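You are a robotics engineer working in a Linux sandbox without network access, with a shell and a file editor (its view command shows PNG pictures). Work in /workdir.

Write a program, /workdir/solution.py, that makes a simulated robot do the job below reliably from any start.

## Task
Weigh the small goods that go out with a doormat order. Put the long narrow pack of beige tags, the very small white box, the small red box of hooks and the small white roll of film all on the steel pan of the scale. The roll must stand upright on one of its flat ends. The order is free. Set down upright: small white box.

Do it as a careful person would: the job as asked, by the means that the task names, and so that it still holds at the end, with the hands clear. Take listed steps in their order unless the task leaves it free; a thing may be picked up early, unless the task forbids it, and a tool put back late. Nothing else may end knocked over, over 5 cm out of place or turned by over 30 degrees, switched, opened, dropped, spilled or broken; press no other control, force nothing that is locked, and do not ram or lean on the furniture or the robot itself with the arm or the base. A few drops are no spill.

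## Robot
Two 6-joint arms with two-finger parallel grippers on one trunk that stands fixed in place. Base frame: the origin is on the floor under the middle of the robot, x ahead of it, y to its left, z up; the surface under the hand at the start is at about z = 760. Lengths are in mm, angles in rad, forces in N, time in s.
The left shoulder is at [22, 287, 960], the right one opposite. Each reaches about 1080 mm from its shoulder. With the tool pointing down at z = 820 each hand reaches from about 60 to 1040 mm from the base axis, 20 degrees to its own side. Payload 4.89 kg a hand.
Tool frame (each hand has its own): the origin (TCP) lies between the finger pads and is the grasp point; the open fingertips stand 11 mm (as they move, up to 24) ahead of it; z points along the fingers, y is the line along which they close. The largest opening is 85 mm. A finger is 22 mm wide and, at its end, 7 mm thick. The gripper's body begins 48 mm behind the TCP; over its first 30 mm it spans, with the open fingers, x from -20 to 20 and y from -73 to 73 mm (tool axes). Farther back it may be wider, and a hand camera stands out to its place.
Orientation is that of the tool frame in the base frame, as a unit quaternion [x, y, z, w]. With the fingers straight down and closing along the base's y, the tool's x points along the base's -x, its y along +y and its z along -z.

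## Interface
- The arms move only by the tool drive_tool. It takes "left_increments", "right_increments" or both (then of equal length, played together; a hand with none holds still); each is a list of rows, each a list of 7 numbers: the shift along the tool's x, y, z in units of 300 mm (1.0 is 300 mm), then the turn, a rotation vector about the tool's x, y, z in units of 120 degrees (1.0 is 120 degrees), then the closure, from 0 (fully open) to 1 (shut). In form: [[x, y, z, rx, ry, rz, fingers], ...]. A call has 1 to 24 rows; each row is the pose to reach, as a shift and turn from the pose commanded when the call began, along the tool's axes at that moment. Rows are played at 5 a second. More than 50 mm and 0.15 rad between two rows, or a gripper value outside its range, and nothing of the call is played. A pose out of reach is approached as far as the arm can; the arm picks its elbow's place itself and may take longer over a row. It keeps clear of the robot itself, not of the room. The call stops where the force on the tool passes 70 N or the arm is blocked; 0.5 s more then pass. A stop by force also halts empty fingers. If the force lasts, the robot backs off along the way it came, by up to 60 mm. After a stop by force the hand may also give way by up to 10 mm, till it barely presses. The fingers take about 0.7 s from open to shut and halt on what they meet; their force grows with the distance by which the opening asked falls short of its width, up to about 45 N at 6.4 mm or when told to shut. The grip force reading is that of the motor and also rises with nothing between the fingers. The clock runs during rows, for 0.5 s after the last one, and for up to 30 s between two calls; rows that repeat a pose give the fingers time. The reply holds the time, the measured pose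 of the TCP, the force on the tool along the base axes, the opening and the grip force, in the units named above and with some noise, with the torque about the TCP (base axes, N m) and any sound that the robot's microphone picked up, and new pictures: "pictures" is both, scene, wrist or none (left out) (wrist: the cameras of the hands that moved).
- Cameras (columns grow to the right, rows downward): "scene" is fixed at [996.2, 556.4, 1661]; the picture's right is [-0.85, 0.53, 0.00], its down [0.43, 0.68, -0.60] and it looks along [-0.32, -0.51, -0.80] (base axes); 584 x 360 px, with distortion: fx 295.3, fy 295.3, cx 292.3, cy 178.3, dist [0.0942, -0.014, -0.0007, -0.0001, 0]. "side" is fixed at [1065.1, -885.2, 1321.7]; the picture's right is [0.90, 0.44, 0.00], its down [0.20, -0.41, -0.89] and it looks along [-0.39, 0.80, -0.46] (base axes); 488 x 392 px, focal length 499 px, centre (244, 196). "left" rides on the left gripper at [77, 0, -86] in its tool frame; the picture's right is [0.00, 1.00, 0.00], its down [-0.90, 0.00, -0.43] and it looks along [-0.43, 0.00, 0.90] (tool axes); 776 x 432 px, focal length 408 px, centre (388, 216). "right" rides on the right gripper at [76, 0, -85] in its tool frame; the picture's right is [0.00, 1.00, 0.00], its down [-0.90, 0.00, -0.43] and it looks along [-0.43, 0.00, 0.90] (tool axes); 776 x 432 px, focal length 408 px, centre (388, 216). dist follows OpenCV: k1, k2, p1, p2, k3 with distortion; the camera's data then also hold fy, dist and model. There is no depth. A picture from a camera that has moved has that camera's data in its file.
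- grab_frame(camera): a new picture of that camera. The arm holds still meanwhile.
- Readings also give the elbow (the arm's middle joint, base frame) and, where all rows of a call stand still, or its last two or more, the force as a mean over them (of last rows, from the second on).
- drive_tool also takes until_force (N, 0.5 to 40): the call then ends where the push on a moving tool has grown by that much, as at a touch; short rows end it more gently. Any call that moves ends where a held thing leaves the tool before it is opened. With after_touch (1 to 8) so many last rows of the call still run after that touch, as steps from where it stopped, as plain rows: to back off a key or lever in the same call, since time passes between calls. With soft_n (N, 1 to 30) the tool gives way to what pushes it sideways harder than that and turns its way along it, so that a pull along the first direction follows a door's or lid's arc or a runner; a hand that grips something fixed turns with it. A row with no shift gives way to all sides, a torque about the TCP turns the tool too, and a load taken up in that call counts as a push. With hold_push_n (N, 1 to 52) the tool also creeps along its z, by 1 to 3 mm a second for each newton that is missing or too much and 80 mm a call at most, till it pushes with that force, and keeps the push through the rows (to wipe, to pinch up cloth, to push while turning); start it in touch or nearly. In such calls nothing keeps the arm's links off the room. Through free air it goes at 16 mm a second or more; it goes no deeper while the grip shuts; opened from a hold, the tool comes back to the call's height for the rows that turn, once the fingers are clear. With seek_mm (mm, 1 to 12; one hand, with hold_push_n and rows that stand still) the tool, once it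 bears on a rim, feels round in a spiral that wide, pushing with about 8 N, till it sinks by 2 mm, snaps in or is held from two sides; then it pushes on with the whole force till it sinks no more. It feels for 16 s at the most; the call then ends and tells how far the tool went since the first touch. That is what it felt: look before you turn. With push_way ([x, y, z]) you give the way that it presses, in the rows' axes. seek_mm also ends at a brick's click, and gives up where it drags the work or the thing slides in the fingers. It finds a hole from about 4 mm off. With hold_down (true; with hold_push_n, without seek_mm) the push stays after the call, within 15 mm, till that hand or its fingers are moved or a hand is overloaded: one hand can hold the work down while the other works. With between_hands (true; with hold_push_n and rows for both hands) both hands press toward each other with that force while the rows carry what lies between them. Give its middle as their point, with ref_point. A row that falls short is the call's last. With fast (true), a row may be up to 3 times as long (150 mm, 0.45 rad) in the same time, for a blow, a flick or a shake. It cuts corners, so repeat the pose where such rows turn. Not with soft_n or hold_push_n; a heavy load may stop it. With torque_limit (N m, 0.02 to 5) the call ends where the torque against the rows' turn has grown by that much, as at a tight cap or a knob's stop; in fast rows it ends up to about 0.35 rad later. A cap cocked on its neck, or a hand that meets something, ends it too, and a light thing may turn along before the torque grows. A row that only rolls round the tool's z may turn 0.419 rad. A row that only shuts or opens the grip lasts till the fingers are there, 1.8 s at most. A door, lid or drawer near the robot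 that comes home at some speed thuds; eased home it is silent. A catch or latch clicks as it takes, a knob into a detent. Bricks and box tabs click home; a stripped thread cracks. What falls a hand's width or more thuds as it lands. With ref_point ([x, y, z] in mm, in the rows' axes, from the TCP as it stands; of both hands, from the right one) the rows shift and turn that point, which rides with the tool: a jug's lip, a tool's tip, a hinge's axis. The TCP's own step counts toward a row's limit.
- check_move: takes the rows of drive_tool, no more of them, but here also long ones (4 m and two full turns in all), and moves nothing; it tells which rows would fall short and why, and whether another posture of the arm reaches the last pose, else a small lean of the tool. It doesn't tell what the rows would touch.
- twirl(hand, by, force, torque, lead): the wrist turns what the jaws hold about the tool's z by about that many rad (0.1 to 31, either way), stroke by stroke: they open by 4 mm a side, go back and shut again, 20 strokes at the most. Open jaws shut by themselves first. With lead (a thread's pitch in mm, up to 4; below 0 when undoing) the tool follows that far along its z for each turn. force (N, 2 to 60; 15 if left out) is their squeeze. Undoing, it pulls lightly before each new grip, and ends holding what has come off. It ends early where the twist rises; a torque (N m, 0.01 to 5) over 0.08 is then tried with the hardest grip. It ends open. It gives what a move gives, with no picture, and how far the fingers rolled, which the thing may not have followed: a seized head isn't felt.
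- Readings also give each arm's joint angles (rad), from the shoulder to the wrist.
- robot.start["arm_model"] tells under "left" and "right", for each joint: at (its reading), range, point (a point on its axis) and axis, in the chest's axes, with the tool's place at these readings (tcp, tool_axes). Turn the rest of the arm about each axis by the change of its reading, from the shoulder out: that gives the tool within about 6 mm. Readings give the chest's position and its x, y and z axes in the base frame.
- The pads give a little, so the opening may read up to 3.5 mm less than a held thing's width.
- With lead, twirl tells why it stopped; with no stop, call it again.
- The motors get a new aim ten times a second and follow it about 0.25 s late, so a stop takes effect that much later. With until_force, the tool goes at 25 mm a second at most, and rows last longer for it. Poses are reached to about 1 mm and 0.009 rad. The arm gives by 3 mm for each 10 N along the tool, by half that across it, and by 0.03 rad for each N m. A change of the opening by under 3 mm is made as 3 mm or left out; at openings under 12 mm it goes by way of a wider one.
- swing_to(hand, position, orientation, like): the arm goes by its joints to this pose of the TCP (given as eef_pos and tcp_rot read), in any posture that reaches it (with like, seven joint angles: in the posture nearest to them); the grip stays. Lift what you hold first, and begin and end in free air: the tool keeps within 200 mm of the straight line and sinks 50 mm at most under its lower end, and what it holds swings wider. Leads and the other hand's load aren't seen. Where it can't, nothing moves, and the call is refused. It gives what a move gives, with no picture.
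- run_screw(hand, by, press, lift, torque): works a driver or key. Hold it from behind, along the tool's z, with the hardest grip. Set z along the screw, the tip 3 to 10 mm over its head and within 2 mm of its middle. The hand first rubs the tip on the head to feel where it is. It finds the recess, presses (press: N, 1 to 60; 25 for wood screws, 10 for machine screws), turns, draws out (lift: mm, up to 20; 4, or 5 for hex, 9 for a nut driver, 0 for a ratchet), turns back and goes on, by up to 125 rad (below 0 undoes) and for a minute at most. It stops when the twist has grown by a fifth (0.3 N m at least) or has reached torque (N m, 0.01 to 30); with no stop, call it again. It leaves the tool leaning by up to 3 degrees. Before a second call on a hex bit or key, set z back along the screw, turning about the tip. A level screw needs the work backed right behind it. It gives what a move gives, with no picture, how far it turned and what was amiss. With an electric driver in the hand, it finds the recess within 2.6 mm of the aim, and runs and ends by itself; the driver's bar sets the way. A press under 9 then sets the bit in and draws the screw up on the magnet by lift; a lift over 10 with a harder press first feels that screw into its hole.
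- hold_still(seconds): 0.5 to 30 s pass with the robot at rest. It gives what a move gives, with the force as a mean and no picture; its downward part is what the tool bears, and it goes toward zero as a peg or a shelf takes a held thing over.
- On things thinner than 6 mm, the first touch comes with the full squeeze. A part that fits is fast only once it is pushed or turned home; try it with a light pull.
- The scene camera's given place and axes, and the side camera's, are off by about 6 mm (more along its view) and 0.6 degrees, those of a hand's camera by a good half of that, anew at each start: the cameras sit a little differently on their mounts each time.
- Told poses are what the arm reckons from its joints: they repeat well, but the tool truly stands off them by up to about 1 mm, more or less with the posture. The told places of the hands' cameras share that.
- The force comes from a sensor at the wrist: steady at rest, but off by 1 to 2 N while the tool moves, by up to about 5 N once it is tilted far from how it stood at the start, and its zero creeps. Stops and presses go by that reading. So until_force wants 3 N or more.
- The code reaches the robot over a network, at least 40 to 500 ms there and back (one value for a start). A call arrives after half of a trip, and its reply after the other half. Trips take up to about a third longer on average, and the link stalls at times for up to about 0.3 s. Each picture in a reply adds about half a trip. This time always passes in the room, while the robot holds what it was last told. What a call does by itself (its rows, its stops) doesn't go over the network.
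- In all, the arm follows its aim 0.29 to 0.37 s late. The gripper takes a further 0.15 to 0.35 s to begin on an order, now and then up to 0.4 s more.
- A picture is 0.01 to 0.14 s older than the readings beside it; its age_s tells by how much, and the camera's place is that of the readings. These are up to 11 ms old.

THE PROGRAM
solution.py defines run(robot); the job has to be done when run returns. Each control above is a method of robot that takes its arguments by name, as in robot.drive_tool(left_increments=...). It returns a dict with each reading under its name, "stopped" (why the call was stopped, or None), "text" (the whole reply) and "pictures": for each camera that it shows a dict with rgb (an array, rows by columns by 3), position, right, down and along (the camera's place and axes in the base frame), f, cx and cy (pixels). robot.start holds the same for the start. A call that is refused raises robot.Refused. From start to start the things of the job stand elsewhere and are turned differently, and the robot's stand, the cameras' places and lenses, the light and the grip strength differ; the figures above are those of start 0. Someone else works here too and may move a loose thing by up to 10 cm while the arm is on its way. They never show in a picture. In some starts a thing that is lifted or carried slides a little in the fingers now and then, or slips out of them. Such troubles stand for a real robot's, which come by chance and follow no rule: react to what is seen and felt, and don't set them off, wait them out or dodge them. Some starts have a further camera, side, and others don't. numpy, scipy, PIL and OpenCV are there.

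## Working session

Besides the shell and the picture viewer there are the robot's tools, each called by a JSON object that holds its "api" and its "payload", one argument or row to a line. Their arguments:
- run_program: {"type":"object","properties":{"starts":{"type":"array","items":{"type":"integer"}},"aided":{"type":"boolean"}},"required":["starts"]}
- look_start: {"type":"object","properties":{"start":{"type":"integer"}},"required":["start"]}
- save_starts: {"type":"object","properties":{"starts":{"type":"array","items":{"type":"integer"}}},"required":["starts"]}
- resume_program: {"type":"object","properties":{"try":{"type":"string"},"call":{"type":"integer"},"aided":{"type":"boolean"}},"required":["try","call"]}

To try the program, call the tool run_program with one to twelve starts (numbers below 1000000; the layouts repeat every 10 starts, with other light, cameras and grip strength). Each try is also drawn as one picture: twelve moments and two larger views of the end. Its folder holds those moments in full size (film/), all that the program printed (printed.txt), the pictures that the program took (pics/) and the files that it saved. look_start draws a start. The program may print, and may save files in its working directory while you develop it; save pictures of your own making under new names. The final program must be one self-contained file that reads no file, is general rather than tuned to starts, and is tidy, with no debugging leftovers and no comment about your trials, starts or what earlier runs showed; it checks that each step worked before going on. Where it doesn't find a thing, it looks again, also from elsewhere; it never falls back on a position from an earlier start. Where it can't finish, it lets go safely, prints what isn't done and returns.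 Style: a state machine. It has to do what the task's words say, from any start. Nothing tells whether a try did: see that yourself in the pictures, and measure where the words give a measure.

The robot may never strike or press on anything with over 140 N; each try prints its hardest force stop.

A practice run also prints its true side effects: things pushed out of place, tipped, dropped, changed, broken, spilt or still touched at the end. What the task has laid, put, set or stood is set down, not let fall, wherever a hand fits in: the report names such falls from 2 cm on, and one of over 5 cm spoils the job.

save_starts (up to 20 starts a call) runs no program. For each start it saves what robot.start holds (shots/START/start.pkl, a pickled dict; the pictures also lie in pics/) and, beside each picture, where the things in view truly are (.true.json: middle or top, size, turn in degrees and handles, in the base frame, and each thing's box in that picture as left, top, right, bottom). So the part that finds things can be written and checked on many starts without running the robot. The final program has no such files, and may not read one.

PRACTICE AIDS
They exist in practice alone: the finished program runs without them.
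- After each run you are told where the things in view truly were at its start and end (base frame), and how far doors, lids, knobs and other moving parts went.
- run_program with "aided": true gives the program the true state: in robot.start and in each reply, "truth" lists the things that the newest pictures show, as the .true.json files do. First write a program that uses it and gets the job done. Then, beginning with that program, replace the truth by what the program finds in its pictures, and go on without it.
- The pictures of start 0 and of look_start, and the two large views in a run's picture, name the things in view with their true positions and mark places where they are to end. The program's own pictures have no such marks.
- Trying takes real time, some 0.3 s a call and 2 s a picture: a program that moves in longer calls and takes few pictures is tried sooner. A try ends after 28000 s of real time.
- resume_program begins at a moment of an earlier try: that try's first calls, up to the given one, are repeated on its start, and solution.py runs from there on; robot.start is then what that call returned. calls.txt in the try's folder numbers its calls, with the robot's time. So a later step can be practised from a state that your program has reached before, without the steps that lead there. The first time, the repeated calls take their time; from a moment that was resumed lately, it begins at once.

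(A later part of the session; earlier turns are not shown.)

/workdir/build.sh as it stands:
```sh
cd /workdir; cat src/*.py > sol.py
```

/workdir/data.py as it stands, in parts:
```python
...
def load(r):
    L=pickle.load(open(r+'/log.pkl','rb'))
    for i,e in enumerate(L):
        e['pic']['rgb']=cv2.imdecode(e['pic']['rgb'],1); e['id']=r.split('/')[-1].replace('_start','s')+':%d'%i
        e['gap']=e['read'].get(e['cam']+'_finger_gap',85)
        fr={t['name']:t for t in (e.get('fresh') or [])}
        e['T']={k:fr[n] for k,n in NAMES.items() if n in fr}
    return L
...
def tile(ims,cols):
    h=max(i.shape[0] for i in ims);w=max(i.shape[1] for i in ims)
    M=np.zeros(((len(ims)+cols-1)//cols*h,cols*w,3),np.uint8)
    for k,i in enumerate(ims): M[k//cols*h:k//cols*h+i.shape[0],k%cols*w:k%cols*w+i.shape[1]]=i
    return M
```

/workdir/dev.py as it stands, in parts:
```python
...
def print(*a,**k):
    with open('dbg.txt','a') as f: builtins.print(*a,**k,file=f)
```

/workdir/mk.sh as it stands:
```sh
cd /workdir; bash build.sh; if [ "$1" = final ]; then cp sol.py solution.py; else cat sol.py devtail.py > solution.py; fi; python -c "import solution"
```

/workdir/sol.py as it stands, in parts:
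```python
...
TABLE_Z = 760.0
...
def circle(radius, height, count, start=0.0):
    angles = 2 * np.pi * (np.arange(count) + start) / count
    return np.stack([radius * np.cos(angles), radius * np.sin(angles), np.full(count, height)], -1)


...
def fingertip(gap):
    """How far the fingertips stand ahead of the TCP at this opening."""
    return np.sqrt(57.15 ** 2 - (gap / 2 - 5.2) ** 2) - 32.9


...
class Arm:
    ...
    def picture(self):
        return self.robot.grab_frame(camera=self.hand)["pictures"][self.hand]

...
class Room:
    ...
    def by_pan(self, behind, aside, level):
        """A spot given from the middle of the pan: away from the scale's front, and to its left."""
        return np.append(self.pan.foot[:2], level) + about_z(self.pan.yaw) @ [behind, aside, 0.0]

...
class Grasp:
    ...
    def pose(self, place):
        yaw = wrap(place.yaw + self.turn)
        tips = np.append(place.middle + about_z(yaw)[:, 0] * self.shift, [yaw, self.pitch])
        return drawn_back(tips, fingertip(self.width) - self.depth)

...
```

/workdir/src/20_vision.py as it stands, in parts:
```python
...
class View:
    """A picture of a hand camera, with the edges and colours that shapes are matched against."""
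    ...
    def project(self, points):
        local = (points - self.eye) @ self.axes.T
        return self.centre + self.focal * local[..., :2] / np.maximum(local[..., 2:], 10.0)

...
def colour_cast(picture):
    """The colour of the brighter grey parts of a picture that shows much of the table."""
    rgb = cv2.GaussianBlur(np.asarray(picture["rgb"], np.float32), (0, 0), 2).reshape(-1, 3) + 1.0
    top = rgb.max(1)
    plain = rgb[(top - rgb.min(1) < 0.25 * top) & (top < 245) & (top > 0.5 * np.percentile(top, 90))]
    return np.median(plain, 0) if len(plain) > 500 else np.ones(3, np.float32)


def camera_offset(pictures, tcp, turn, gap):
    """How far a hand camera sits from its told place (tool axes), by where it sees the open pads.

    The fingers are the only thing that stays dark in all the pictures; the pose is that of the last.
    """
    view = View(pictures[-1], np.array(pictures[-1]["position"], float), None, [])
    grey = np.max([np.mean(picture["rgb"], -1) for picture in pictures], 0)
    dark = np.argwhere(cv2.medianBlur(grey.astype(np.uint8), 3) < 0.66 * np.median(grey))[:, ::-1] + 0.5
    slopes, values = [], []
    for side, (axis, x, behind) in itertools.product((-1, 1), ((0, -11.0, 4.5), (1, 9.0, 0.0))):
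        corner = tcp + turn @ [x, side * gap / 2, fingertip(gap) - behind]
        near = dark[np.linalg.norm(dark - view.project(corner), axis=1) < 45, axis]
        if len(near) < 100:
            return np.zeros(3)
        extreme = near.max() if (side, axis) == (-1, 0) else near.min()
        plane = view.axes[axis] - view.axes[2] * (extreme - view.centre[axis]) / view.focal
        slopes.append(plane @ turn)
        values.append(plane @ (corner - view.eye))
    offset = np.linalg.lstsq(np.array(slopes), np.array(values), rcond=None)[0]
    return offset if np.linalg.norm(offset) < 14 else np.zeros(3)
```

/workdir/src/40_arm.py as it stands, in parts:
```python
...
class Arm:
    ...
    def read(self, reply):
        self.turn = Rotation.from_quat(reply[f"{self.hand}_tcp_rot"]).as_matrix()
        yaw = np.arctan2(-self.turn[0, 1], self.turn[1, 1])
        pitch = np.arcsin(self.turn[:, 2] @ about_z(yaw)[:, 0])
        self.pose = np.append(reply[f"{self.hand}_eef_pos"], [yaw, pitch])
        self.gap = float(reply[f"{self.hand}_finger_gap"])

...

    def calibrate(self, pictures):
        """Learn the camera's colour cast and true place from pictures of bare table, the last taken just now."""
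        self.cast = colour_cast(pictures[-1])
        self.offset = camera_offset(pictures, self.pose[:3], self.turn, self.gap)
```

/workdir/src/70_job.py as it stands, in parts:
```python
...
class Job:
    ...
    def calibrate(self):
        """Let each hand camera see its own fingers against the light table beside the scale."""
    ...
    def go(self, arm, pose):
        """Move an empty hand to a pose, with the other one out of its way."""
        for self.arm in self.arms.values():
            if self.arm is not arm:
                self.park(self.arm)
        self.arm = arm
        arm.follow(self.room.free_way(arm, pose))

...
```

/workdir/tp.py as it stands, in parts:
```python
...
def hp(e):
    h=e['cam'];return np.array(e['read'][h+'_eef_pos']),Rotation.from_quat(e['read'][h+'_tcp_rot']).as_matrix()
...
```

```bash
cd /workdir && cat src/70_job.py
```

```text
# ---------------------------------------------------------------- the state machine

LOOKOUTS = (
    ("right", (500, -400, 1230)), ("right", (420, -100, 1100)), ("right", (620, -60, 1100)),
    ("left", (710, 350, 1040)), ("left", (680, 230, 1100)), ("left", (450, 150, 1100)),
)
SURE = 0.72         # a fit that one picture is trusted for
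LIKELY = 0.5        # a fit that counts where another picture agrees
MAX_TRIES = 12
MAX_STOPS = 8
CARRY_PACE = 20.0


class Job:
    """Each state is a method that does one step, checks it, and returns the state that follows."""

    def __init__(self, robot):
        self.robot = robot
        self.arms = {hand: Arm(robot, hand) for hand in ("right", "left")}
        self.things = [
            Thing("red box of hooks", SHAPES["red"], (-40, -100), stands=False),
            Thing("small white box", SHAPES["white"], (20, -50), stands=True),
            Thing("roll of film", SHAPES["roll"], (-40, 10), stands=True),
            Thing("pack of tags", SHAPES["tags"], (0, 110), stands=False),
        ]
        self.room = Room(self.things)
        self.weigher = self.arm = self.arms["right"]
        self.thing = self.grasp = self.goal = self.doubted = None
        self.goals = iter(())
        self.unchecked = []
        self.surveys = self.stops = 0

    def run(self):
        state = self.find_scale
        while state:
            try:
                state = state()
            except Slipped:
                state = self.lost_hold
            except (Stuck, self.robot.Refused):
                self.stops += 1
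                state = self.back_off if self.stops < MAX_STOPS else self.finish

    # ------------------------------------------------------------ states

    def find_scale(self):
        """Look for the pan from higher up than the scale reaches."""
        for hand, (x, y, _) in LOOKOUTS:
            pose = np.array([x, y, SCALE_TOP + 50, 0.0, 0.0])
            if not self.arms[hand].reaches(pose):
                continue
            self.go(self.arms[hand], pose)
            found = self.arm.look().find(PAN, PAN_Z - PAN.size[2], WORK_AREA, 1)
            if found and found[0].score > 0.68:
                self.room.pan = found[0]
                self.weigher = min(self.arms.values(), key=lambda arm: np.linalg.norm(arm.base - found[0].foot))
                return self.calibrate
        return self.finish

    def calibrate(self):
        """Let each hand camera see its own fingers against the light table beside the scale."""
        for arm in self.arms.values():
            pictures = []
            for behind, aside in ((-150, 330), (-220, 360)):
                self.go(arm, np.append(self.room.by_pan(behind, aside, TABLE_Z + 140), [0.0, 0.0]))
                pictures.append(arm.picture())
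            arm.calibrate(pictures)
        return self.survey

    def survey(self):
        """Look over the whole table, from other places each time, for the things whose place isn't known."""
        variant = np.array([[0, 0, 0, 0, 0], [-30, 40, 0, -0.4, 0], [30, -40, 0, 0.4, 0]])[self.surveys % 3]
        views = []
        for hand, spot in reversed(LOOKOUTS):
            pose = np.append(spot, [0.0, 0.0]) + variant
            if self.can_look(self.arms[hand], pose):
                self.go(self.arms[hand], pose)
                views.append(self.arm.look())
        if self.room.unseen:
            self.room.map_out(views)
        self.surveys += 1
        for thing in sorted(self.things, key=lambda one: -one.shapes[0].size.prod()):
            if thing.place is None:
                ways = itertools.product(thing.shapes, (TABLE_Z, PAN_Z)) if thing.fallen else [(thing.shapes[0], TABLE_Z)]
                found = [one for shape, level in ways for one in locate(views, shape, level, self.area(level, WORK_AREA))]
                thing.place = self.likeliest(thing, [one for one in found if one.score > 0.3])
                thing.fallen |= thing.place is None
        return self.survey if self.room.unseen and self.surveys == 1 else self.choose

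    def choose(self):
        """Take up the first thing that isn't done, with the arm that can grasp it."""
        pending = [thing for thing in self.things if not self.done(thing) and thing.tries < MAX_TRIES]
        if not pending:
            return self.verify
        lost = [thing for thing in pending if thing.place is None]
        for thing in lost:
            thing.tries += 3
        if lost:
            return self.survey
        arms = sorted(self.arms.values(), key=lambda arm: arm is not self.weigher)
        for self.thing, arm in itertools.product(pending, arms):
            self.grasp = next_grasp(self.room, arm, self.thing)
            if self.grasp:
                self.arm = arm
                self.thing.tries += 1
                return self.look_closer
        self.thing = pending[0]
        self.thing.tries += 4
        return self.check

    def look_closer(self):
        """Find the thing from close by, and fit the grasp to what is seen."""
        if self.seek(self.grasp.pose(self.thing.place)[3]) and not self.done(self.thing):
            self.grasp = next_grasp(self.room, self.arm, self.thing)
            if self.grasp:
                return self.approach
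        return self.choose

    def approach(self):
        """Come down to just over the thing, and see that it is still there."""
        arm, thing = self.arm, self.thing
        place = thing.place
        high, low = self.grasp.way_in(place)[:2]
        if np.linalg.norm((high - arm.pose) * [1, 1, 1, 100, 100]) > 30:
            self.go(arm, high)
        arm.set_gap(self.grasp.opening)
        arm.follow([low], 25.0)
        view = arm.look()
        found = [*view.find(place.shape, place.foot[2], around(place.foot, 24), 1),
                 view.refine(place.shape, np.append(place.foot, place.yaw), 2.0)]
        seen = max(found, key=lambda one: one.score)
        if seen.score > LIKELY and seen.agrees(place, 9):
            thing.place = replace(place, foot=np.append((place.foot + seen.foot)[:2] / 2, place.foot[2]),
                                  yaw=place.yaw + wrap(seen.yaw - place.yaw, np.pi) / 2)
        elif not (self.doubted and self.doubted.agrees(place, 6)):
            self.doubted = place
            self.withdraw(80)
            return self.choose
        return self.pick_up

    def pick_up(self):
        """Feel the way down round the thing and close; the gap tells whether it is held, and by which sides."""
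        arm, thing, grasp = self.arm, self.thing, self.grasp
        above, pose = grasp.way_in(thing.place)[2:]
        arm.follow([above], 10.0)
        if not arm.follow([pose], 5.0, until_force=8):
            arm.set_gap(0.0)
            alike = [shape for shape in thing.shapes if shape.size[0] == grasp.shape.size[0] and not grasp.lengthwise]
            felt = min([grasp, *(replace(grasp, shape=shape) for shape in alike if not grasp.tipped)],
                       key=lambda one: abs(one.width - 0.5 - arm.gap))
            if abs(felt.width - 0.5 - arm.gap) < 4:
                arm.holding = True
                self.grasp = replace(felt, depth=grasp.depth + (felt.shape.size[2] - grasp.shape.size[2]) / 2)
                thing.place = replace(thing.place, shape=felt.shape)
                thing.set_down = thing.fallen = False
                return self.tip_up if grasp.tipped else self.choose_goals
            thing.missed_at.append(thing.place)
            arm.set_gap(max(grasp.opening, min(arm.gap + 12, MAX_GAP)))
        thing.set_down, thing.fallen = False, True
        self.withdraw(100)
        return self.check

    def tip_up(self):
        """Lift what lies on its side and turn it upright."""
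        place, grasp = self.thing.place, self.grasp
        self.arm.follow(grasp.way_up(place), CARRY_PACE)
        self.grasp = grasp.tipped
        self.thing.place = Place(self.grasp.shape, place.foot, place.yaw + grasp.turn - self.grasp.turn)
        self.goals = itertools.chain([self.thing.place], spread(table_places(self.room, self.arm, self.weigher, self.thing, self.grasp), 2))
        return self.carry

    def choose_goals(self):
        """List where the held thing may go: the pan, else a spot on the table, else back where it was."""
        room, arm, thing = self.room, self.arm, self.thing
        on_pan = pan_places(room, arm, thing, self.grasp) if arm is self.weigher and not thing.lies else []
        on_table = table_places(room, arm, self.weigher, thing, self.grasp)
        self.goals = itertools.chain(spread(on_pan, 2), spread(on_table, 2), [thing.place])
        return self.carry

    def carry(self):
        """Bring the thing over the next goal that there is a way to."""
        arm, grasp, place = self.arm, self.grasp, self.thing.place
        held = grasp.pose(place)
        load = (place.points - held[:3]) @ tool(held)
        for self.goal in self.goals:
            way = self.room.low_way(arm, grasp.pose(self.goal), self.thing, load, grasp.lift)
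            if way is not None:
                arm.follow(way, CARRY_PACE)
                return self.set_down
        return self.let_go

    def set_down(self):
        """Lower the thing till it touches, and let go only if that is at the height of its goal."""
        arm, pose = self.arm, self.grasp.pose(self.goal)
        arm.follow([raised(pose, 21)], 12.0)
        if not arm.follow([raised(pose, -8)], 1.5, until_force=4) or arm.pose[2] > pose[2] + 16:
            arm.follow([raised(pose, 35)], 12.0)
            return self.carry
        arm.set_gap(self.grasp.opening)
        self.thing.place, self.thing.set_down = self.goal, True
        self.unchecked = list(self.things)
        self.withdraw(100)
        return self.check

    def let_go(self):
        """With no goal left, lower the thing onto what is under it."""
        self.arm.follow([np.r_[self.arm.pose[:2], TABLE_Z + 15, self.arm.pose[3:]]], 2.0, until_force=4)
        return self.lost_hold

    def lost_hold(self):
        """The thing is no longer held: it should be somewhere under the hand."""
        arm, thing = self.arm, self.thing
        level = PAN_Z if self.room.pan.beside(arm.pose[:3]) < 0 else TABLE_Z
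        thing.place = replace(thing.place, foot=np.append(arm.pose[:2], level))
        thing.set_down, thing.fallen = False, True
        self.unchecked = list(self.things)
        arm.set_gap(self.grasp.opening)
        self.withdraw(80)
        return self.check

    def check(self):
        """See where the thing is now."""
        if self.seek(self.arm.pose[3]) and self.thing in self.unchecked:
            self.unchecked.remove(self.thing)
        return self.choose

    def back_off(self):
        """A move has failed: rise a little, and go on another way."""
        self.arm.follow([raised(self.arm.pose, 30)], 10.0)
        if self.arm.holding:
            return self.carry
        if self.thing:
            self.thing.fallen = True
        return self.choose if self.surveys else self.find_scale

    def verify(self):
        """See that all that was put on the pan still stands there; look closer at what doesn't show."""
        self.unchecked = [thing for thing in self.unchecked if self.done(thing)]
        for pose in itertools.islice(self.viewpoints(self.weigher, self.room.pan.top + UP * 100, self.room.pan.yaw), 2):
            if self.unchecked:
                self.go(self.weigher, pose)
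                view = self.weigher.look()
                self.unchecked = [thing for thing in self.unchecked if not self.still_there(view, thing.place)]
        if not self.unchecked:
            return self.finish
        self.thing = self.unchecked.pop()
        return self.check

    def finish(self):
        """Let go, take the hands away, and tell what isn't done."""
        for arm in (self.arm, *self.arms.values()):
            try:
                if arm.holding:
                    self.let_go()
                    arm.set_gap(self.grasp.opening)
                self.park(arm)
            except (Slipped, Stuck, self.robot.Refused):
                print(f"The {arm.hand} hand couldn't be taken clear.")
        left = [thing.name for thing in self.things if not self.done(thing)]
        print("Not done: " + ", ".join(left) + "." if left else "All four things are on the pan.")

    # ------------------------------------------------------------ steps that the states share

    def done(self, thing):
        return bool(thing.set_down and thing.place and not thing.lies and self.room.on_pan(thing.place, 3))

    def park(self, arm):
        if np.linalg.norm(arm.pose - arm.rest) > 15:
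            arm.follow(self.room.free_way(arm, arm.rest))

    def go(self, arm, pose):
        """Move an empty hand to a pose, with the other one out of its way."""
        for self.arm in self.arms.values():
            if self.arm is not arm:
                self.park(self.arm)
        self.arm = arm
        arm.follow(self.room.free_way(arm, pose))

    def withdraw(self, distance):
        """Draw the empty hand back along its fingers, and open it."""
        poses = [drawn_back(self.arm.pose, rise) for rise in (distance, distance / 2)]
        self.arm.follow([pose for pose in poses if self.arm.reaches(pose)][:1] or poses[1:], 25.0)
        self.arm.set_gap(MAX_GAP)

    def can_look(self, arm, pose):
        return arm.reaches(pose) and self.room.clearance(arm, pose, MAX_GAP) > 20

    def viewpoints(self, arm, spot, yaw):
        """Poses from which the hand's camera sees a spot: first from close by, then from other sides."""
        for rise, turn in ((130, 0.0), (170, 0.7), (170, -0.7), (260, 0.0), (130, 1.3), (130, -1.3)):
            poses = [drawn_back(np.append(spot, [yaw + turn, pitch]), rise, 0.45 * rise - 39) for pitch in (0.0, 0.3)]
            yield from [pose for pose in poses if self.can_look(arm, pose)][:1]

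    def area(self, level, area):
        """The part of an area in which there is something at this level to rest on."""
        return np.clip(area, *around(self.room.pan.foot, 170)) if level == PAN_Z else area

    def likeliest(self, thing, places):
        possible = [place for place in places if self.room.bears(place, thing)]
        return max(possible, key=thing.credit, default=None)

    def still_there(self, view, place):
        return any(one.score > LIKELY + 0.1 and one.agrees(place, 10)
                   for one in view.find(place.shape, place.foot[2], around(place.foot, 18)))

    def seek(self, yaw):
        """Look for the thing round where it should be, from more sides till it is sure; tell if it was found."""
        thing, arm, earlier = self.thing, self.arm, []
        expected = thing.place
        ways = list(itertools.product(thing.shapes, (TABLE_Z, PAN_Z)) if thing.fallen else [(expected.shape, expected.foot[2])])
        for count, pose in enumerate(self.viewpoints(arm, expected.top, yaw)):
            self.go(arm, pose)
            view = arm.look()
            area = around(expected.foot, 130 + 30 * count)
            found = [one for shape, level in ways for one in view.find(shape, level, self.area(level, area)) if one.score > LIKELY]
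            seen = self.likeliest(thing, found)
            if seen and (thing.credit(seen) > SURE or any(seen.agrees(other, 6) for other in earlier)):
                thing.place = seen
                thing.set_down &= seen.shape is expected.shape and seen.foot[2] == expected.foot[2]
                return True
            earlier += found
        thing.missed_at.append(expected)
        thing.place, thing.set_down, thing.fallen = None, False, True
        return False


def run(robot):
    Job(robot).run()
```

```bash
cd /workdir && cat tc.py | head -40; cat data.py; cat tv.py; cat tp.py | head -60; ls runs
```

```text
from tp import *
E=[];ims=[]
for r in sorted(glob.glob('runs/00[34]*')):
    L=load(r)
    for h in('left','right'):
        es=[];ez=[]
        for e in L:
            w=e['tag'].split()
            if e['cam']==h and w[0] in('near','low') and w[1] in e['T'] and w[1]!='tags':
                v=view(e);T,y=truth(e,w[1]);f=v.refine(SH[w[1]],np.append(T,y),3,8)
                if f.score>.6: (es if w[0]=='near' else ez).append(hp(e)[1].T@(f.foot-T))
        o,c,sc=CAL[(L[0]['id'].split(':')[0],h)]
        print(r[-3:],h[0],o.round(1),'near',np.median(es,0).round(1),'low',np.median(ez,0).round(1) if ez else '');E.append(np.median(es,0))
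print(np.mean(E,0),np.std(E,0))
import pickle,glob,cv2,json,numpy as np
NAMES={'red':'red box of hooks','white':'small white box','roll':'white film roll','tags':'pack of kraft tags','pan':'parcel scale pan','crate':'black grip box','tape':'amber parcel tape','tape2':'yellow parcel tape'}
def load(r):
    L=pickle.load(open(r+'/log.pkl','rb'))
    for i,e in enumerate(L):
        e['pic']['rgb']=cv2.imdecode(e['pic']['rgb'],1); e['id']=r.split('/')[-1].replace('_start','s')+':%d'%i
        e['gap']=e['read'].get(e['cam']+'_finger_gap',85)
        fr={t['name']:t for t in (e.get('fresh') or [])}
        e['T']={k:fr[n] for k,n in NAMES.items() if n in fr}
    return L
def shot(s):
    st=pickle.load(open(f'shots/{s}/start.pkl','rb'));out=[]
    for c in('left','right'):
        fr={t['name']:t for t in json.load(open(f'shots/{s}/pics/000_{c}.true.json'))['things']}
        out.append(dict(pic=st['pictures'][c],cam=c,id=f'sh{s}{c[0]}',tag='start',gap=85,read=st,T={k:fr[n] for k,n in NAMES.items() if n in fr}))
    return out
def proj(p,P):
    d=np.asarray(P,float)-np.array(p['position']); z=d@np.array(p['along'])
    return np.stack([p['cx']+p['f']*(d@np.array(p['right']))/z, p['cy']+p['f']*(d@np.array(p['down']))/z],-1)
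def tile(ims,cols):
    h=max(i.shape[0] for i in ims);w=max(i.shape[1] for i in ims)
    M=np.zeros(((len(ims)+cols-1)//cols*h,cols*w,3),np.uint8)
    for k,i in enumerate(ims): M[k//cols*h:k//cols*h+i.shape[0],k%cols*w:k%cols*w+i.shape[1]]=i
    return M
from data import *
import sys
L=load(sys.argv[1]);ims=[]
sc=float(sys.argv[2]);cols=int(sys.argv[3])
for i in map(int,sys.argv[4:]):
    e=L[i];im=cv2.resize(e['pic']['rgb'][:,:,::-1],None,fx=sc,fy=sc,interpolation=cv2.INTER_AREA).copy()
    cv2.putText(im,'%d %s %s'%(i,e['cam'],e['tag'][:20]),(4,14),0,.5,(0,255,0),1);ims.append(im)
cv2.imwrite('v/a.png',tile(ims,cols))
import sys,time,re,os
os.system('bash build.sh')
from data import *
import sol
from sol import *
cv2.setNumThreads(1)
SH={'red':SHAPES['red'][0],'white':SHAPES['white'][0],'roll':ROLL,'tags':SHAPES['tags'][0],'pan':PAN,'crate':BLACK_BOX,'tape':TAPE}
CAL={}
def hp(e):
    h=e['cam'];return np.array(e['read'][h+'_eef_pos']),Rotation.from_quat(e['read'][h+'_tcp_rot']).as_matrix()
def view(e):
    p,R=hp(e);key=(e['id'].split(':')[0],e['cam'])
    if key not in CAL:
        if e['id'].startswith('sh'): CAL[key]=(np.zeros(3),colour_cast(e['pic']),0)
        else:
            P=[x for x in load('runs/'+key[0].replace('s','_start')) if x['cam']==e['cam'] and x['gap']>84.5]
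            P=[x for x in P if x['tag'].startswith('calib')] or [x for x in P if x['tag'].startswith('survey')]+[x for x in P if x['tag'].startswith('left')][:1]
            CAL[key]=(camera_offset([x['pic'] for x in P],*hp(P[-1]),P[-1]['gap']),colour_cast(P[-1]['pic']),len(P))
    o,cast,_=CAL[key]
    return View(e['pic'],e['pic']['position']+R@o,cast,[c@R.T+p for c in finger_parts(e['gap'])])
def truth(e,k):
    t=e['T'][k];y=np.radians(t['yaw'])
    if k=='pan': return np.array(t['top'])-[0,0,10],y+np.pi/2
    if k in('white','tags','crate'): y+=np.pi/2
    return np.array([*t['centre'][:2],t['foot_top_z'][0]]),y
def draw(im,v,s,col):
    P=np.stack(v.spots(s.shape.ends.reshape(-1,3),np.array([[*s.foot,s.yaw]])),-1).reshape(-1,2,2)
    for a,b in P: cv2.line(im,tuple((a*8-4).astype(int)),tuple((b*8-4).astype(int)),col,1,cv2.LINE_AA,3)
    cv2.putText(im,'%.2f'%s.score,tuple(P.reshape(-1,2).min(0).astype(int)),0,.45,col,1)
AREA=((330,-700),(1050,550))
if __name__=='__main__':
    L=load('runs/004_start16');ims=[]
    for e in [L[i] for i in (0,1,2,3,4,13,14,15)]:
        t=time.time();v=view(e);v.edges;v.colours;tt=[time.time()-t]
        im=e['pic']['rgb'][:,:,::-1].copy();im[~v.open]=im[~v.open]//2+np.array([60,0,0],np.uint8)
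        for (k,s),col in zip(SH.items(),[(0,0,255),(255,0,255),(0,160,0),(0,140,255),(255,200,0),(0,255,255),(255,0,0)]):
            t=time.time()
            for f in v.find(s,855 if k=='pan' else 760,AREA,2): draw(im,v,f,col)
            tt.append(time.time()-t)
        print(np.round(tt,1));ims.append(im)
    cv2.imwrite('v/a.png',tile(ims,2))
002_start0
003_start0
003_start1
003_start3
004_start10
004_start11
004_start14
004_start15
004_start16
004_start17
004_start5
004_start6
004_start7
004_start8
006_start2
007_start2
008_start11
008_start16
008_start17
008_start4
008_start8
008_start9
```

```bash
cd /workdir && cat > tcal.py <<'E'
from tp import *
r=sys.argv[1]
L=load(r);ims=[]
for h in ('left','right'):
    P=[x for x in L if x['cam']==h and x['tag'].startswith('calib')]
    pictures=[x['pic'] for x in P]; tcp,turn=hp(P[-1]); gap=P[-1]['gap']
    view_ = View(pictures[-1], np.array(pictures[-1]["position"], float), None, [])
    grey = np.max([np.mean(picture["rgb"], -1) for picture in pictures], 0)
    m=cv2.medianBlur(grey.astype(np.uint8), 3) < 0.66 * np.median(grey)
    dark = np.argwhere(m)[:, ::-1] + 0.5
    im=cv2.cvtColor(grey.astype(np.uint8),cv2.COLOR_GRAY2BGR); im[m,2]=160
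    slopes, values = [], []
    for side, (axis, x, behind) in itertools.product((-1, 1), ((0, -11.0, 4.5), (1, 9.0, 0.0))):
        corner = tcp + turn @ [x, side * gap / 2, fingertip(gap) - behind]
        pc=view_.project(corner)
        near = dark[np.linalg.norm(dark - pc, axis=1) < 45, axis]
        extreme = near.max() if (side, axis) == (-1, 0) else near.min()
        print(h,side,axis,pc.round(1),len(near),extreme)
        cv2.circle(im,tuple(pc.astype(int)),2,(0,255,0),-1)
        plane = view_.axes[axis] - view_.axes[2] * (extreme - view_.centre[axis]) / view_.focal
        slopes.append(plane @ turn); values.append(plane @ (corner - view_.eye))
    print(np.linalg.lstsq(np.array(slopes), np.array(values), rcond=None)[0], np.median(grey), gap, pictures[-1]['f'])
    ims.append(im)
cv2.imwrite('v/a.png',tile(ims,2))
E
python tcal.py runs/008_start11
```

```text
left -1 0 [244.9 347.8] 1999 287.5
left -1 1 [239.3 282.8] 1111 283.5
left 1 0 [532.1 347.4] 3537 522.5
left 1 1 [537.5 282.4] 1648 285.5
[ 16.07129243  -5.98413531 -22.0891847 ] 146.66666666666666 85.1 408.4
right -1 0 [240.5 351.9] 1670 277.5
right -1 1 [234.7 286.9] 1980 274.5
right 1 0 [528.8 351.7] 3185 519.5
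right 1 1 [534.2 286.6] 2403 275.5
[  9.90191891  -4.67833219 -20.81010638] 139.0 85.1 408.4
```

View /workdir/v/a.png

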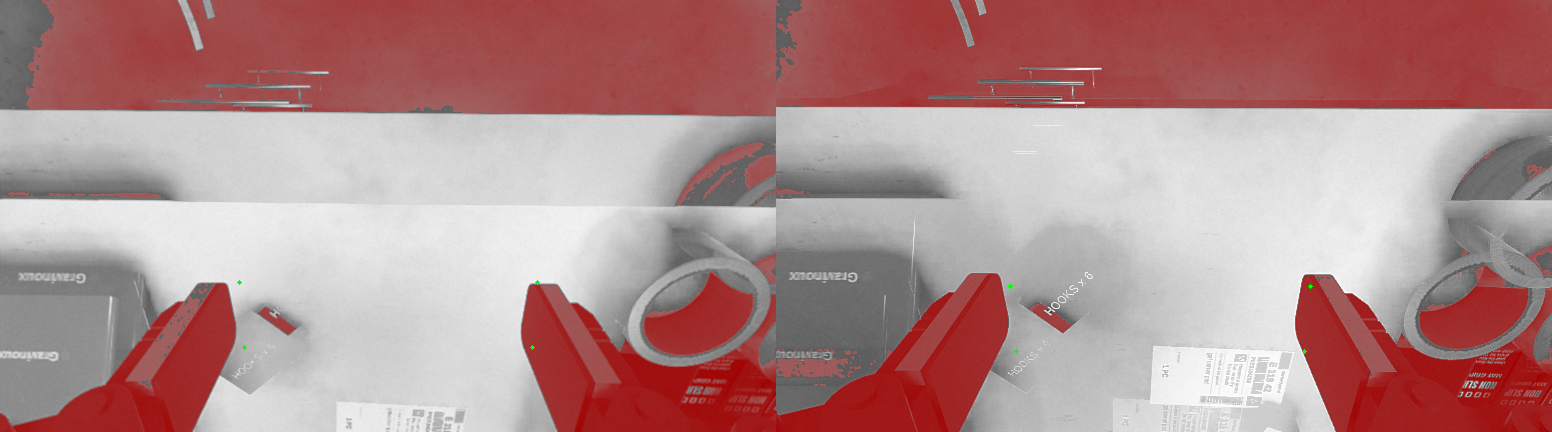

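```bash
cd /workdir && python - <<'E'
import re
p='src/20_vision.py';s=open(p).read()
old=s[s.index('def camera_offset'):]
new='''def camera_offset(pictures, tcp, turn, gap):
    """How far a hand camera sits from its told place (tool axes), by where it sees the open pads.

    The fingers reach in from the lower edge and stay dark in all the pictures; the pose is that of
    the last one. The answer is None where they don't stand out.
    """
    view = View(pictures[-1], np.array(pictures[-1]["position"], float), None, [])
    grey = np.max([np.mean(picture["rgb"], -1) for picture in pictures], 0)
    patches = cv2.connectedComponents(np.uint8(cv2.medianBlur(np.uint8(grey), 3) < 0.66 * np.median(grey)))[1]
    dark = np.argwhere(np.isin(patches, patches[-1]) & (patches > 0))[:, ::-1] + 0.5
    slopes, values = [], []
    for side, (axis, x, behind) in itertools.product((-1, 1), ((0, -11.0, 4.5), (1, 9.0, 0.0))):
        corner = tcp + turn @ [x, side * gap / 2, fingertip(gap) - behind]
        near = dark[np.linalg.norm(dark - view.project(corner), axis=1) < 45, axis]
        if len(near) < 100:
            return None
        extreme = near.max() if (side, axis) == (-1, 0) else near.min()
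        plane = view.axes[axis] - view.axes[2] * (extreme - view.centre[axis]) / view.focal
        slopes.append(plane @ turn)
        values.append(plane @ (corner - view.eye))
    offset = np.linalg.lstsq(np.array(slopes), np.array(values), rcond=None)[0]
    return offset if np.linalg.norm(offset) < 14 and abs(values[1] - values[3]) < 2.5 else None
'''
s=s.replace(old,new);open(p,'w').write(s)
p='src/40_arm.py';s=open(p).read()
old=s[s.index('    def calibrate(self, pictures):'):]
new='''    def calibrate(self, pictures):
        """Learn the camera's colour cast and true place from pictures of the table, the last taken just now."""
        self.cast = colour_cast(pictures[-1])
        offset = camera_offset(pictures, self.pose[:3], self.turn, self.gap)
        if offset is not None:
            self.offset = offset
        return offset is not None
'''
s=s.replace(old,new);open(p,'w').write(s)
p='src/70_job.py';s=open(p).read()
s=s.replace('''            for behind, aside in ((-150, 330), (-220, 360)):
                self.go(arm, np.append(self.room.by_pan(behind, aside, TABLE_Z + 140), [0.0, 0.0]))
                pictures.append(arm.picture())
            arm.calibrate(pictures)
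''','''            for behind, aside in ((-150, 330), (-220, 360), (-170, 400), (-120, 370)):
                self.go(arm, np.append(self.room.by_pan(behind, aside, TABLE_Z + 140), [0.0, 0.0]))
                pictures.append(arm.picture())
                if len(pictures) > 1 and arm.calibrate(pictures):
                    break
''');open(p,'w').write(s)
E
cat > tcal2.py <<'E'
from tp import *
for r in sorted(glob.glob('runs/00[78]*')):
    L=load(r)
    for h in ('left','right'):
        P=[x for x in L if x['cam']==h and x['tag'].startswith('calib')]
        o=camera_offset([x['pic'] for x in P],*hp(P[-1]),P[-1]['gap'])
        print(r,h,None if o is None else o.round(1))
E
python tcal2.py; bash mk.sh
```

```text
Traceback (most recent call last):
  File "/workdir/tcal2.py", line 6, in <module>
    o=camera_offset([x['pic'] for x in P],*hp(P[-1]),P[-1]['gap'])
                                              ~^^^^
IndexError: list index out of range
```

```bash
cd /workdir && sed -i "s#runs/00\[78\]\*#runs/008*#" tcal2.py && python tcal2.py; grep -h "array" runs/008*/dbg.txt
```

```text
runs/008_start11 left [0.5 2.8 0.2]
runs/008_start11 right [-3.   2.7 -1.5]
runs/008_start16 left [ 0.1 -4.4  0.1]
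runs/008_start16 right [-0.6  1.7  4.4]
runs/008_start17 left [ 1.9 -2.1  4.6]
runs/008_start17 right [-0.3 -1.3 -4. ]
runs/008_start4 left [ 3.   0.6 -4.7]
runs/008_start4 right [-2.1 -0.8  0.4]
runs/008_start8 left [ 2.6 -2.  -4.1]
runs/008_start8 right [ 2.9 -2.7 -4. ]
runs/008_start9 left [0.9 0.9 2.4]
runs/008_start9 right [5.1 4.6 2.8]
    [array([0., 0., 0.]), array([0., 0., 0.])]
    [array([-0.8,  1.6,  4.7]), array([ 0.2, -4.5,  0.6])]
    [array([-0.3, -1.3, -4. ]), array([ 1.8, -2.3,  4.9])]
    [array([-2. , -0.8,  0.4]), array([ 3.1,  0.6, -4.6])]
    [array([ 2.9, -2.7, -4. ]), array([ 2.6, -2. , -4.1])]
    [array([4.8, 4.5, 3.1]), array([1. , 0.9, 2.5])]
```

{"api": "run_program", "payload": {
  "starts": [11,16,0,1,3,5,6,7],
  "aided": true
}}

```text
start 11: the program ran to its end; ended at 353 s after 137 calls; force stops 0; side effects: none; picture: runs/009_start11/film.png
truly, at the start (base frame, mm): white film roll middle [892.0, 198.0, 792.0], turned -176.0 degrees; parcel scale pan top [710.0, -450.0, 865.0], turned -90.0 degrees; pack of kraft tags middle [892.0, 268.0, 769.0], turned -92.0 degrees; small white box middle [756.0, -28.0, 773.0], turned -27.0 degrees; red box of hooks middle [589.0, -213.0, 772.0], turned 135.0 degrees; parcel scale middle [690.0, -450.0, 970.0], turned -90.0 degrees
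truly, at the end (base frame, mm): white film roll middle [669.0, -441.0, 896.0], turned -178.0 degrees; parcel scale pan top [710.0, -450.0, 865.0], turned -90.0 degrees; pack of kraft tags middle [711.0, -341.0, 873.0], turned -90.0 degrees; small white box middle [728.0, -492.0, 878.0], turned -90.0 degrees; red box of hooks middle [670.0, -552.0, 877.0], turned 180.0 degrees; parcel scale tare button middle [546.0, -510.0, 824.0], slid to -0.0 (shut 0.0, open 2.0)
truly, parts that move: parcel scale tare button slides from 0 (shut) to 2 (open) mm: -0 at the start, -0 to -0 on the way, -0 at the end; stapler arm turns from 0 (shut) to 9 (open) degrees: -0 at the start, -0 to -0 on the way, -0 at the end
All four things are on the pan.

start 16: the program ran to its end; ended at 382 s after 133 calls; force stops 0; side effects: none; picture: runs/009_start16/film.png
truly, at the start (base frame, mm): white film roll middle [778.0, 315.0, 792.0], turned -90.0 degrees; parcel scale pan top [610.0, -350.0, 865.0], turned -90.0 degrees; pack of kraft tags middle [792.0, 368.0, 769.0], turned -92.0 degrees; small white box middle [637.0, -58.0, 773.0], turned -49.0 degrees; red box of hooks middle [469.0, -109.0, 772.0], turned -29.0 degrees; parcel scale middle [590.0, -350.0, 970.0], turned -90.0 degrees; black divider board middle [572.0, 297.0, 835.0], turned -111.0 degrees; mat grip pack middle [563.0, 201.0, 776.0], turned -93.0 degrees; mat grip pack middle [559.0, 201.0, 768.0], turned -93.0 degrees; mat grip pack middle [561.0, 246.0, 776.0], turned -93.0 degrees; black grip box middle [597.0, 267.0, 797.0], turned -93.0 degrees; mat grip pack middle [569.0, 245.0, 768.0], turned -93.0 degrees; amber parcel tape middle [418.0, 229.0, 782.0], turned -90.0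 degrees; mat grip pack middle [571.0, 290.0, 776.0], turned -93.0 degrees; mat grip pack middle [567.0, 290.0, 768.0], turned -93.0 degrees; orange crayon marker middle [659.0, 256.0, 774.0], turned 177.0 degrees
truly, at the end (base frame, mm): white film roll middle [567.0, -342.0, 896.0], turned -86.0 degrees; parcel scale pan top [610.0, -350.0, 865.0], turned -90.0 degrees; pack of kraft tags middle [608.0, -242.0, 873.0], turned -90.0 degrees; small white box middle [627.0, -402.0, 878.0], turned -90.0 degrees; red box of hooks middle [568.0, -452.0, 877.0], turned 0.0 degrees; parcel scale tare button middle [446.0, -410.0, 824.0], slid to -0.0 (shut 0.0, open 2.0); parcel scale middle [590.0, -350.0, 970.0], turned -90.0 degrees; yellow parcel tape middle [436.0, 334.0, 784.0], turned -90.0 degrees; black divider board middle [572.0, 297.0, 835.0], turned -111.0 degrees; white ballpoint pen middle [482.0, 391.0, 766.0], turned -93.0 degrees
truly, parts that move: stapler arm turns from 0 (shut) to 9 (open) degrees: -0 at the start, -0 to -0 on the way, -0 at the end; parcel scale tare button slides from 0 (shut) to 2 (open) mm: -0 at the start, -0 to -0 on the way, -0 at the end
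All four things are on the pan.

start 0: the program ran to its end; ended at 407 s after 147 calls; force stops 0; side effects: none; picture: runs/009_start0/film.png
truly, at the start (base frame, mm): white film roll middle [878.0, 315.0, 792.0], turned -90.0 degrees; parcel scale pan top [710.0, -350.0, 865.0], turned -90.0 degrees; pack of kraft tags middle [892.0, 367.0, 769.0], turned -93.0 degrees; small white box middle [755.0, 38.0, 773.0], turned 24.0 degrees; red box of hooks middle [507.0, -125.0, 772.0], turned -105.0 degrees; parcel scale middle [690.0, -350.0, 970.0], turned -90.0 degrees; parcel scale tare button middle [546.0, -410.0, 824.0], slid to -0.0 (shut 0.0, open 2.0); amber parcel tape middle [518.0, 229.0, 782.0], turned -90.0 degrees; black divider board middle [672.0, 297.0, 835.0], turned -112.0 degrees; mat grip pack middle [663.0, 201.0, 776.0], turned -93.0 degrees; mat grip pack middle [661.0, 246.0, 776.0], turned -93.0 degrees; yellow parcel tape middle [536.0, 334.0, 784.0], turned -90.0 degrees; mat grip pack middle [669.0, 245.0, 768.0], turned -93.0 degrees; black grip box middle [697.0, 267.0, 797.0], turned -93.0 degrees; mat grip pack middle [671.0, 290.0, 776.0], turned -93.0 degrees; mat grip pack middle [670.0, 334.0, 776.0], turned -93.0 degrees
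truly, at the end (base frame, mm): white film roll middle [671.0, -341.0, 896.0], turned -89.0 degrees; parcel scale pan top [710.0, -350.0, 865.0], turned -90.0 degrees; pack of kraft tags middle [711.0, -241.0, 873.0], turned -90.0 degrees; small white box middle [732.0, -390.0, 878.0], turned 90.0 degrees; red box of hooks middle [673.0, -451.0, 877.0], turned -179.0 degrees; parcel scale tare button middle [546.0, -410.0, 824.0], slid to -0.0 (shut 0.0, open 2.0)
truly, parts that move: parcel scale tare button slides from 0 (shut) to 2 (open) mm: -0 at the start, -0 to -0 on the way, -0 at the end; stapler arm turns from 0 (shut) to 9 (open) degrees: -0 at the start, -0 to -0 on the way, -0 at the end
All four things are on the pan.

start 1: the program ran to its end; ended at 354 s after 133 calls; force stops 0; side effects: none; picture: runs/009_start1/film.png
truly, at the start (base frame, mm): white film roll middle [892.0, 198.0, 792.0], turned -176.0 degrees; parcel scale pan top [710.0, -450.0, 865.0], turned -90.0 degrees; pack of kraft tags middle [892.0, 268.0, 769.0], turned -92.0 degrees; small white box middle [756.0, -28.0, 773.0], turned -27.0 degrees; red box of hooks middle [589.0, -213.0, 772.0], turned 135.0 degrees; parcel scale tare button middle [546.0, -510.0, 824.0], slid to -0.0 (shut 0.0, open 2.0); black divider board middle [672.0, 197.0, 835.0], turned -111.0 degrees; amber parcel tape middle [518.0, 129.0, 782.0], turned -90.0 degrees; yellow parcel tape middle [536.0, 234.0, 784.0], turned -90.0 degrees; parcel scale middle [690.0, -450.0, 970.0], turned -90.0 degrees; mat grip pack middle [661.0, 146.0, 776.0], turned -93.0 degrees; mat grip pack middle [671.0, 190.0, 776.0], turned -93.0 degrees; mat grip pack middle [663.0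, 101.0, 776.0], turned -93.0 degrees; black grip box middle [697.0, 167.0, 797.0], turned -93.0 degrees; mat grip pack middle [669.0, 145.0, 768.0], turned -93.0 degrees; mat grip pack middle [659.0, 101.0, 768.0], turned -93.0 degrees
truly, at the end (base frame, mm): white film roll middle [669.0, -442.0, 896.0], turned -177.0 degrees; parcel scale pan top [710.0, -450.0, 865.0], turned -90.0 degrees; pack of kraft tags middle [712.0, -342.0, 873.0], turned -90.0 degrees; small white box middle [731.0, -503.0, 878.0], turned -90.0 degrees; red box of hooks middle [670.0, -553.0, 877.0], turned 179.0 degrees; parcel scale tare button middle [546.0, -510.0, 824.0], slid to -0.0 (shut 0.0, open 2.0)
truly, parts that move: parcel scale tare button slides from 0 (shut) to 2 (open) mm: -0 at the start, -0 to -0 on the way, -0 at the end; stapler arm turns from 0 (shut) to 9 (open) degrees: -0 at the start, -0 to -0 on the way, -0 at the end
All four things are on the pan.

start 3: the program ran to its end; ended at 554 s after 197 calls; force stops 0; side effects: none; picture: runs/009_start3/film.png
truly, at the start (base frame, mm): white film roll middle [828.0, 315.0, 792.0], turned -90.0 degrees; parcel scale pan top [660.0, -350.0, 865.0], turned -90.0 degrees; pack of kraft tags middle [842.0, 367.0, 769.0], turned -93.0 degrees; small white box middle [475.0, 55.0, 773.0], turned -89.0 degrees; red box of hooks middle [509.0, -119.0, 772.0], turned 90.0 degrees; black divider board middle [622.0, 297.0, 835.0], turned -112.0 degrees; black grip box middle [647.0, 267.0, 797.0], turned -93.0 degrees; mat grip pack middle [613.0, 201.0, 776.0], turned -93.0 degrees; mat grip pack middle [611.0, 246.0, 776.0], turned -93.0 degrees; orange crayon marker middle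 [709.0, 256.0, 774.0], turned 177.0 degrees; mat grip pack middle [621.0, 290.0, 776.0], turned -93.0 degrees; mat grip pack middle [619.0, 245.0, 768.0], turned -93.0 degrees; parcel scale middle [640.0, -350.0, 970.0], turned -90.0 degrees; parcel scale tare button middle [496.0, -410.0, 824.0], slid to -0.0 (shut 0.0, open 2.0); mat grip pack middle [617.0, 290.0, 768.0], turned -93.0 degrees; mat grip pack middle [620.0, 334.0, 776.0], turned -93.0 degrees
truly, at the end (base frame, mm): white film roll middle [619.0, -341.0, 896.0], turned -90.0 degrees; parcel scale pan top [660.0, -350.0, 865.0], turned -90.0 degrees; pack of kraft tags middle [659.0, -240.0, 873.0], turned -90.0 degrees; small white box middle [679.0, -401.0, 878.0], turned -90.0 degrees; red box of hooks middle [619.0, -451.0, 877.0], turned -90.0 degrees; parcel scale tare button middle [496.0, -410.0, 824.0], slid to -0.0 (shut 0.0, open 2.0); yellow parcel tape middle [486.0, 334.0, 784.0], turned -90.0 degrees; white ballpoint pen middle [533.0, 391.0, 766.0], turned -93.0 degrees
truly, parts that move: parcel scale tare button slides from 0 (shut) to 2 (open) mm: -0 at the start, -0 to -0 on the way, -0 at the end; top drawer unit drawer slides from 0 (shut) to 455 (open) mm: 0 at the start, 0 to 0 on the way, 0 at the end; stapler arm turns from 0 (shut) to 9 (open) degrees: -0 at the start, -0 to -0 on the way, -0 at the end
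All four things are on the pan.

start 5: the program ran to its end; ended at 390 s after 145 calls; force stops 0; side effects: none; picture: runs/009_start5/film.png
truly, at the start (base frame, mm): white film roll middle [836.0, 254.0, 792.0], turned -98.0 degrees; parcel scale pan top [660.0, -400.0, 865.0], turned -90.0 degrees; pack of kraft tags middle [842.0, 318.0, 769.0], turned -92.0 degrees; small white box middle [594.0, -54.0, 773.0], turned 123.0 degrees; red box of hooks middle [445.0, -111.0, 772.0], turned 128.0 degrees; parcel scale middle [640.0, -400.0, 970.0], turned -90.0 degrees; black divider board middle [622.0, 247.0, 835.0], turned -111.0 degrees; mat grip pack middle [613.0, 151.0, 776.0], turned -93.0 degrees; amber parcel tape middle [468.0, 179.0, 782.0], turned -90.0 degrees; mat grip pack middle [609.0, 151.0, 768.0], turned -93.0 degrees; mat grip pack middle [611.0, 196.0, 776.0], turned -93.0 degrees; mat grip pack middle [619.0, 195.0, 768.0], turned -93.0 degrees; black grip box middle [647.0, 217.0, 797.0], turned -93.0 degrees; mat grip pack middle [621.0, 240.0, 776.0], turned -93.0 degrees; mat grip pack middle [617.0, 240.0, 768.0], turned -93.0 degrees; yellow parcel tape middle [486.0, 284.0, 784.0], turned -90.0 degrees
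truly, at the end (base frame, mm): white film roll middle [617.0, -392.0, 896.0], turned -98.0 degrees; parcel scale pan top [660.0, -400.0, 865.0], turned -90.0 degrees; pack of kraft tags middle [657.0, -292.0, 873.0], turned -90.0 degrees; small white box middle [678.0, -452.0, 878.0], turned 90.0 degrees; red box of hooks middle [620.0, -503.0, 877.0], turned -179.0 degrees; parcel scale tare button middle [496.0, -460.0, 824.0], slid to -0.0 (shut 0.0, open 2.0); parcel scale middle [640.0, -400.0, 970.0], turned -90.0 degrees
truly, parts that move: parcel scale tare button slides from 0 (shut) to 2 (open) mm: -0 at the start, -0 to -0 on the way, -0 at the end; stapler arm turns from 0 (shut) to 9 (open) degrees: -0 at the start, -0 to -0 on the way, -0 at the end
All four things are on the pan.

start 6: the program ran to its end; ended at 431 s after 169 calls; force stops 0; side effects: none; picture: runs/009_start6/film.png
truly, at the start (base frame, mm): white film roll middle [778.0, 315.0, 792.0], turned -90.0 degrees; parcel scale pan top [610.0, -350.0, 865.0], turned -90.0 degrees; pack of kraft tags middle [792.0, 367.0, 769.0], turned -93.0 degrees; small white box middle [637.0, -58.0, 773.0], turned -49.0 degrees; red box of hooks middle [469.0, -109.0, 772.0], turned -29.0 degrees; black divider board middle [572.0, 297.0, 835.0], turned -112.0 degrees; parcel scale middle [590.0, -350.0, 970.0], turned -90.0 degrees; black grip box middle [597.0, 267.0, 797.0], turned -93.0 degrees; mat grip pack middle [561.0, 246.0, 776.0], turned -93.0 degrees; mat grip pack middle [563.0, 201.0, 776.0], turned -93.0 degrees; mat grip pack middle [571.0, 290.0, 776.0], turned -93.0 degrees; orange crayon marker middle [659.0, 256.0, 774.0], turned 177.0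 degrees; mat grip pack middle [569.0, 245.0, 768.0], turned -93.0 degrees; mat grip pack middle [559.0, 201.0, 768.0], turned -93.0 degrees; mat grip pack middle [570.0, 334.0, 776.0], turned -93.0 degrees; amber parcel tape middle [418.0, 229.0, 782.0], turned -90.0 degrees
truly, at the end (base frame, mm): white film roll middle [570.0, -342.0, 896.0], turned -99.0 degrees; parcel scale pan top [610.0, -350.0, 865.0], turned -90.0 degrees; pack of kraft tags middle [611.0, -242.0, 873.0], turned -90.0 degrees; small white box middle [631.0, -402.0, 878.0], turned -90.0 degrees; red box of hooks middle [572.0, -452.0, 877.0], turned 0.0 degrees; parcel scale tare button middle [446.0, -410.0, 824.0], slid to -0.0 (shut 0.0, open 2.0); parcel scale middle [590.0, -350.0, 970.0], turned -90.0 degrees; yellow parcel tape middle [436.0, 334.0, 784.0], turned -90.0 degrees; black divider board middle [572.0, 297.0, 835.0], turned -112.0 degrees; white ballpoint pen middle [483.0, 391.0, 766.0], turned -93.0 degrees
truly, parts that move: parcel scale tare button slides from 0 (shut) to 2 (open) mm: -0 at the start, -0 to -0 on the way, -0 at the end; top drawer unit drawer slides from 0 (shut) to 455 (open) mm: 0 at the start, 0 to 0 on the way, 0 at the end; stapler arm turns from 0 (shut) to 9 (open) degrees: -0 at the start, -0 to -0 on the way, -0 at the end
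All four things are on the pan.

start 7: the program ran to its end; ended at 384 s after 132 calls; force stops 0; side effects: none; picture: runs/009_start7/film.png
truly, at the start (base frame, mm): white film roll middle [828.0, 265.0, 792.0], turned -90.0 degrees; parcel scale pan top [660.0, -400.0, 865.0], turned -90.0 degrees; pack of kraft tags middle [842.0, 317.0, 769.0], turned -93.0 degrees; small white box middle [540.0, -25.0, 773.0], turned -43.0 degrees; red box of hooks middle [718.0, -151.0, 772.0], turned 62.0 degrees; parcel scale middle [640.0, -400.0, 970.0], turned -90.0 degrees; parcel scale tare button middle [496.0, -460.0, 824.0], slid to -0.0 (shut 0.0, open 2.0); black divider board middle [622.0, 247.0, 835.0], turned -112.0 degrees; mat grip pack middle [613.0, 151.0, 776.0], turned -93.0 degrees; amber parcel tape middle [468.0, 179.0, 782.0], turned -90.0 degrees; mat grip pack middle [609.0, 151.0, 768.0], turned -93.0 degrees; mat grip pack middle [611.0, 196.0, 776.0], turned -93.0 degrees; mat grip pack middle [619.0, 195.0, 768.0], turned -93.0 degrees; black grip box middle [647.0, 217.0, 797.0], turned -93.0 degrees; mat grip pack middle [621.0, 240.0, 776.0], turned -93.0 degrees; mat grip pack middle [617.0, 240.0, 768.0], turned -93.0 degrees
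truly, at the end (base frame, mm): white film roll middle [619.0, -392.0, 896.0], turned -91.0 degrees; parcel scale pan top [660.0, -400.0, 865.0], turned -90.0 degrees; pack of kraft tags middle [661.0, -292.0, 873.0], turned -91.0 degrees; small white box middle [678.0, -442.0, 878.0], turned -91.0 degrees; red box of hooks middle [618.0, -501.0, 877.0], turned 89.0 degrees; parcel scale tare button middle [496.0, -460.0, 824.0], slid to -0.0 (shut 0.0, open 2.0); parcel scale middle [640.0, -400.0, 970.0], turned -90.0 degrees
truly, parts that move: parcel scale tare button slides from 0 (shut) to 2 (open) mm: -0 at the start, -0 to -0 on the way, -0 at the end; stapler arm turns from 0 (shut) to 9 (open) degrees: -0 at the start, -0 to -0 on the way, -0 at the end
All four things are on the pan.
```

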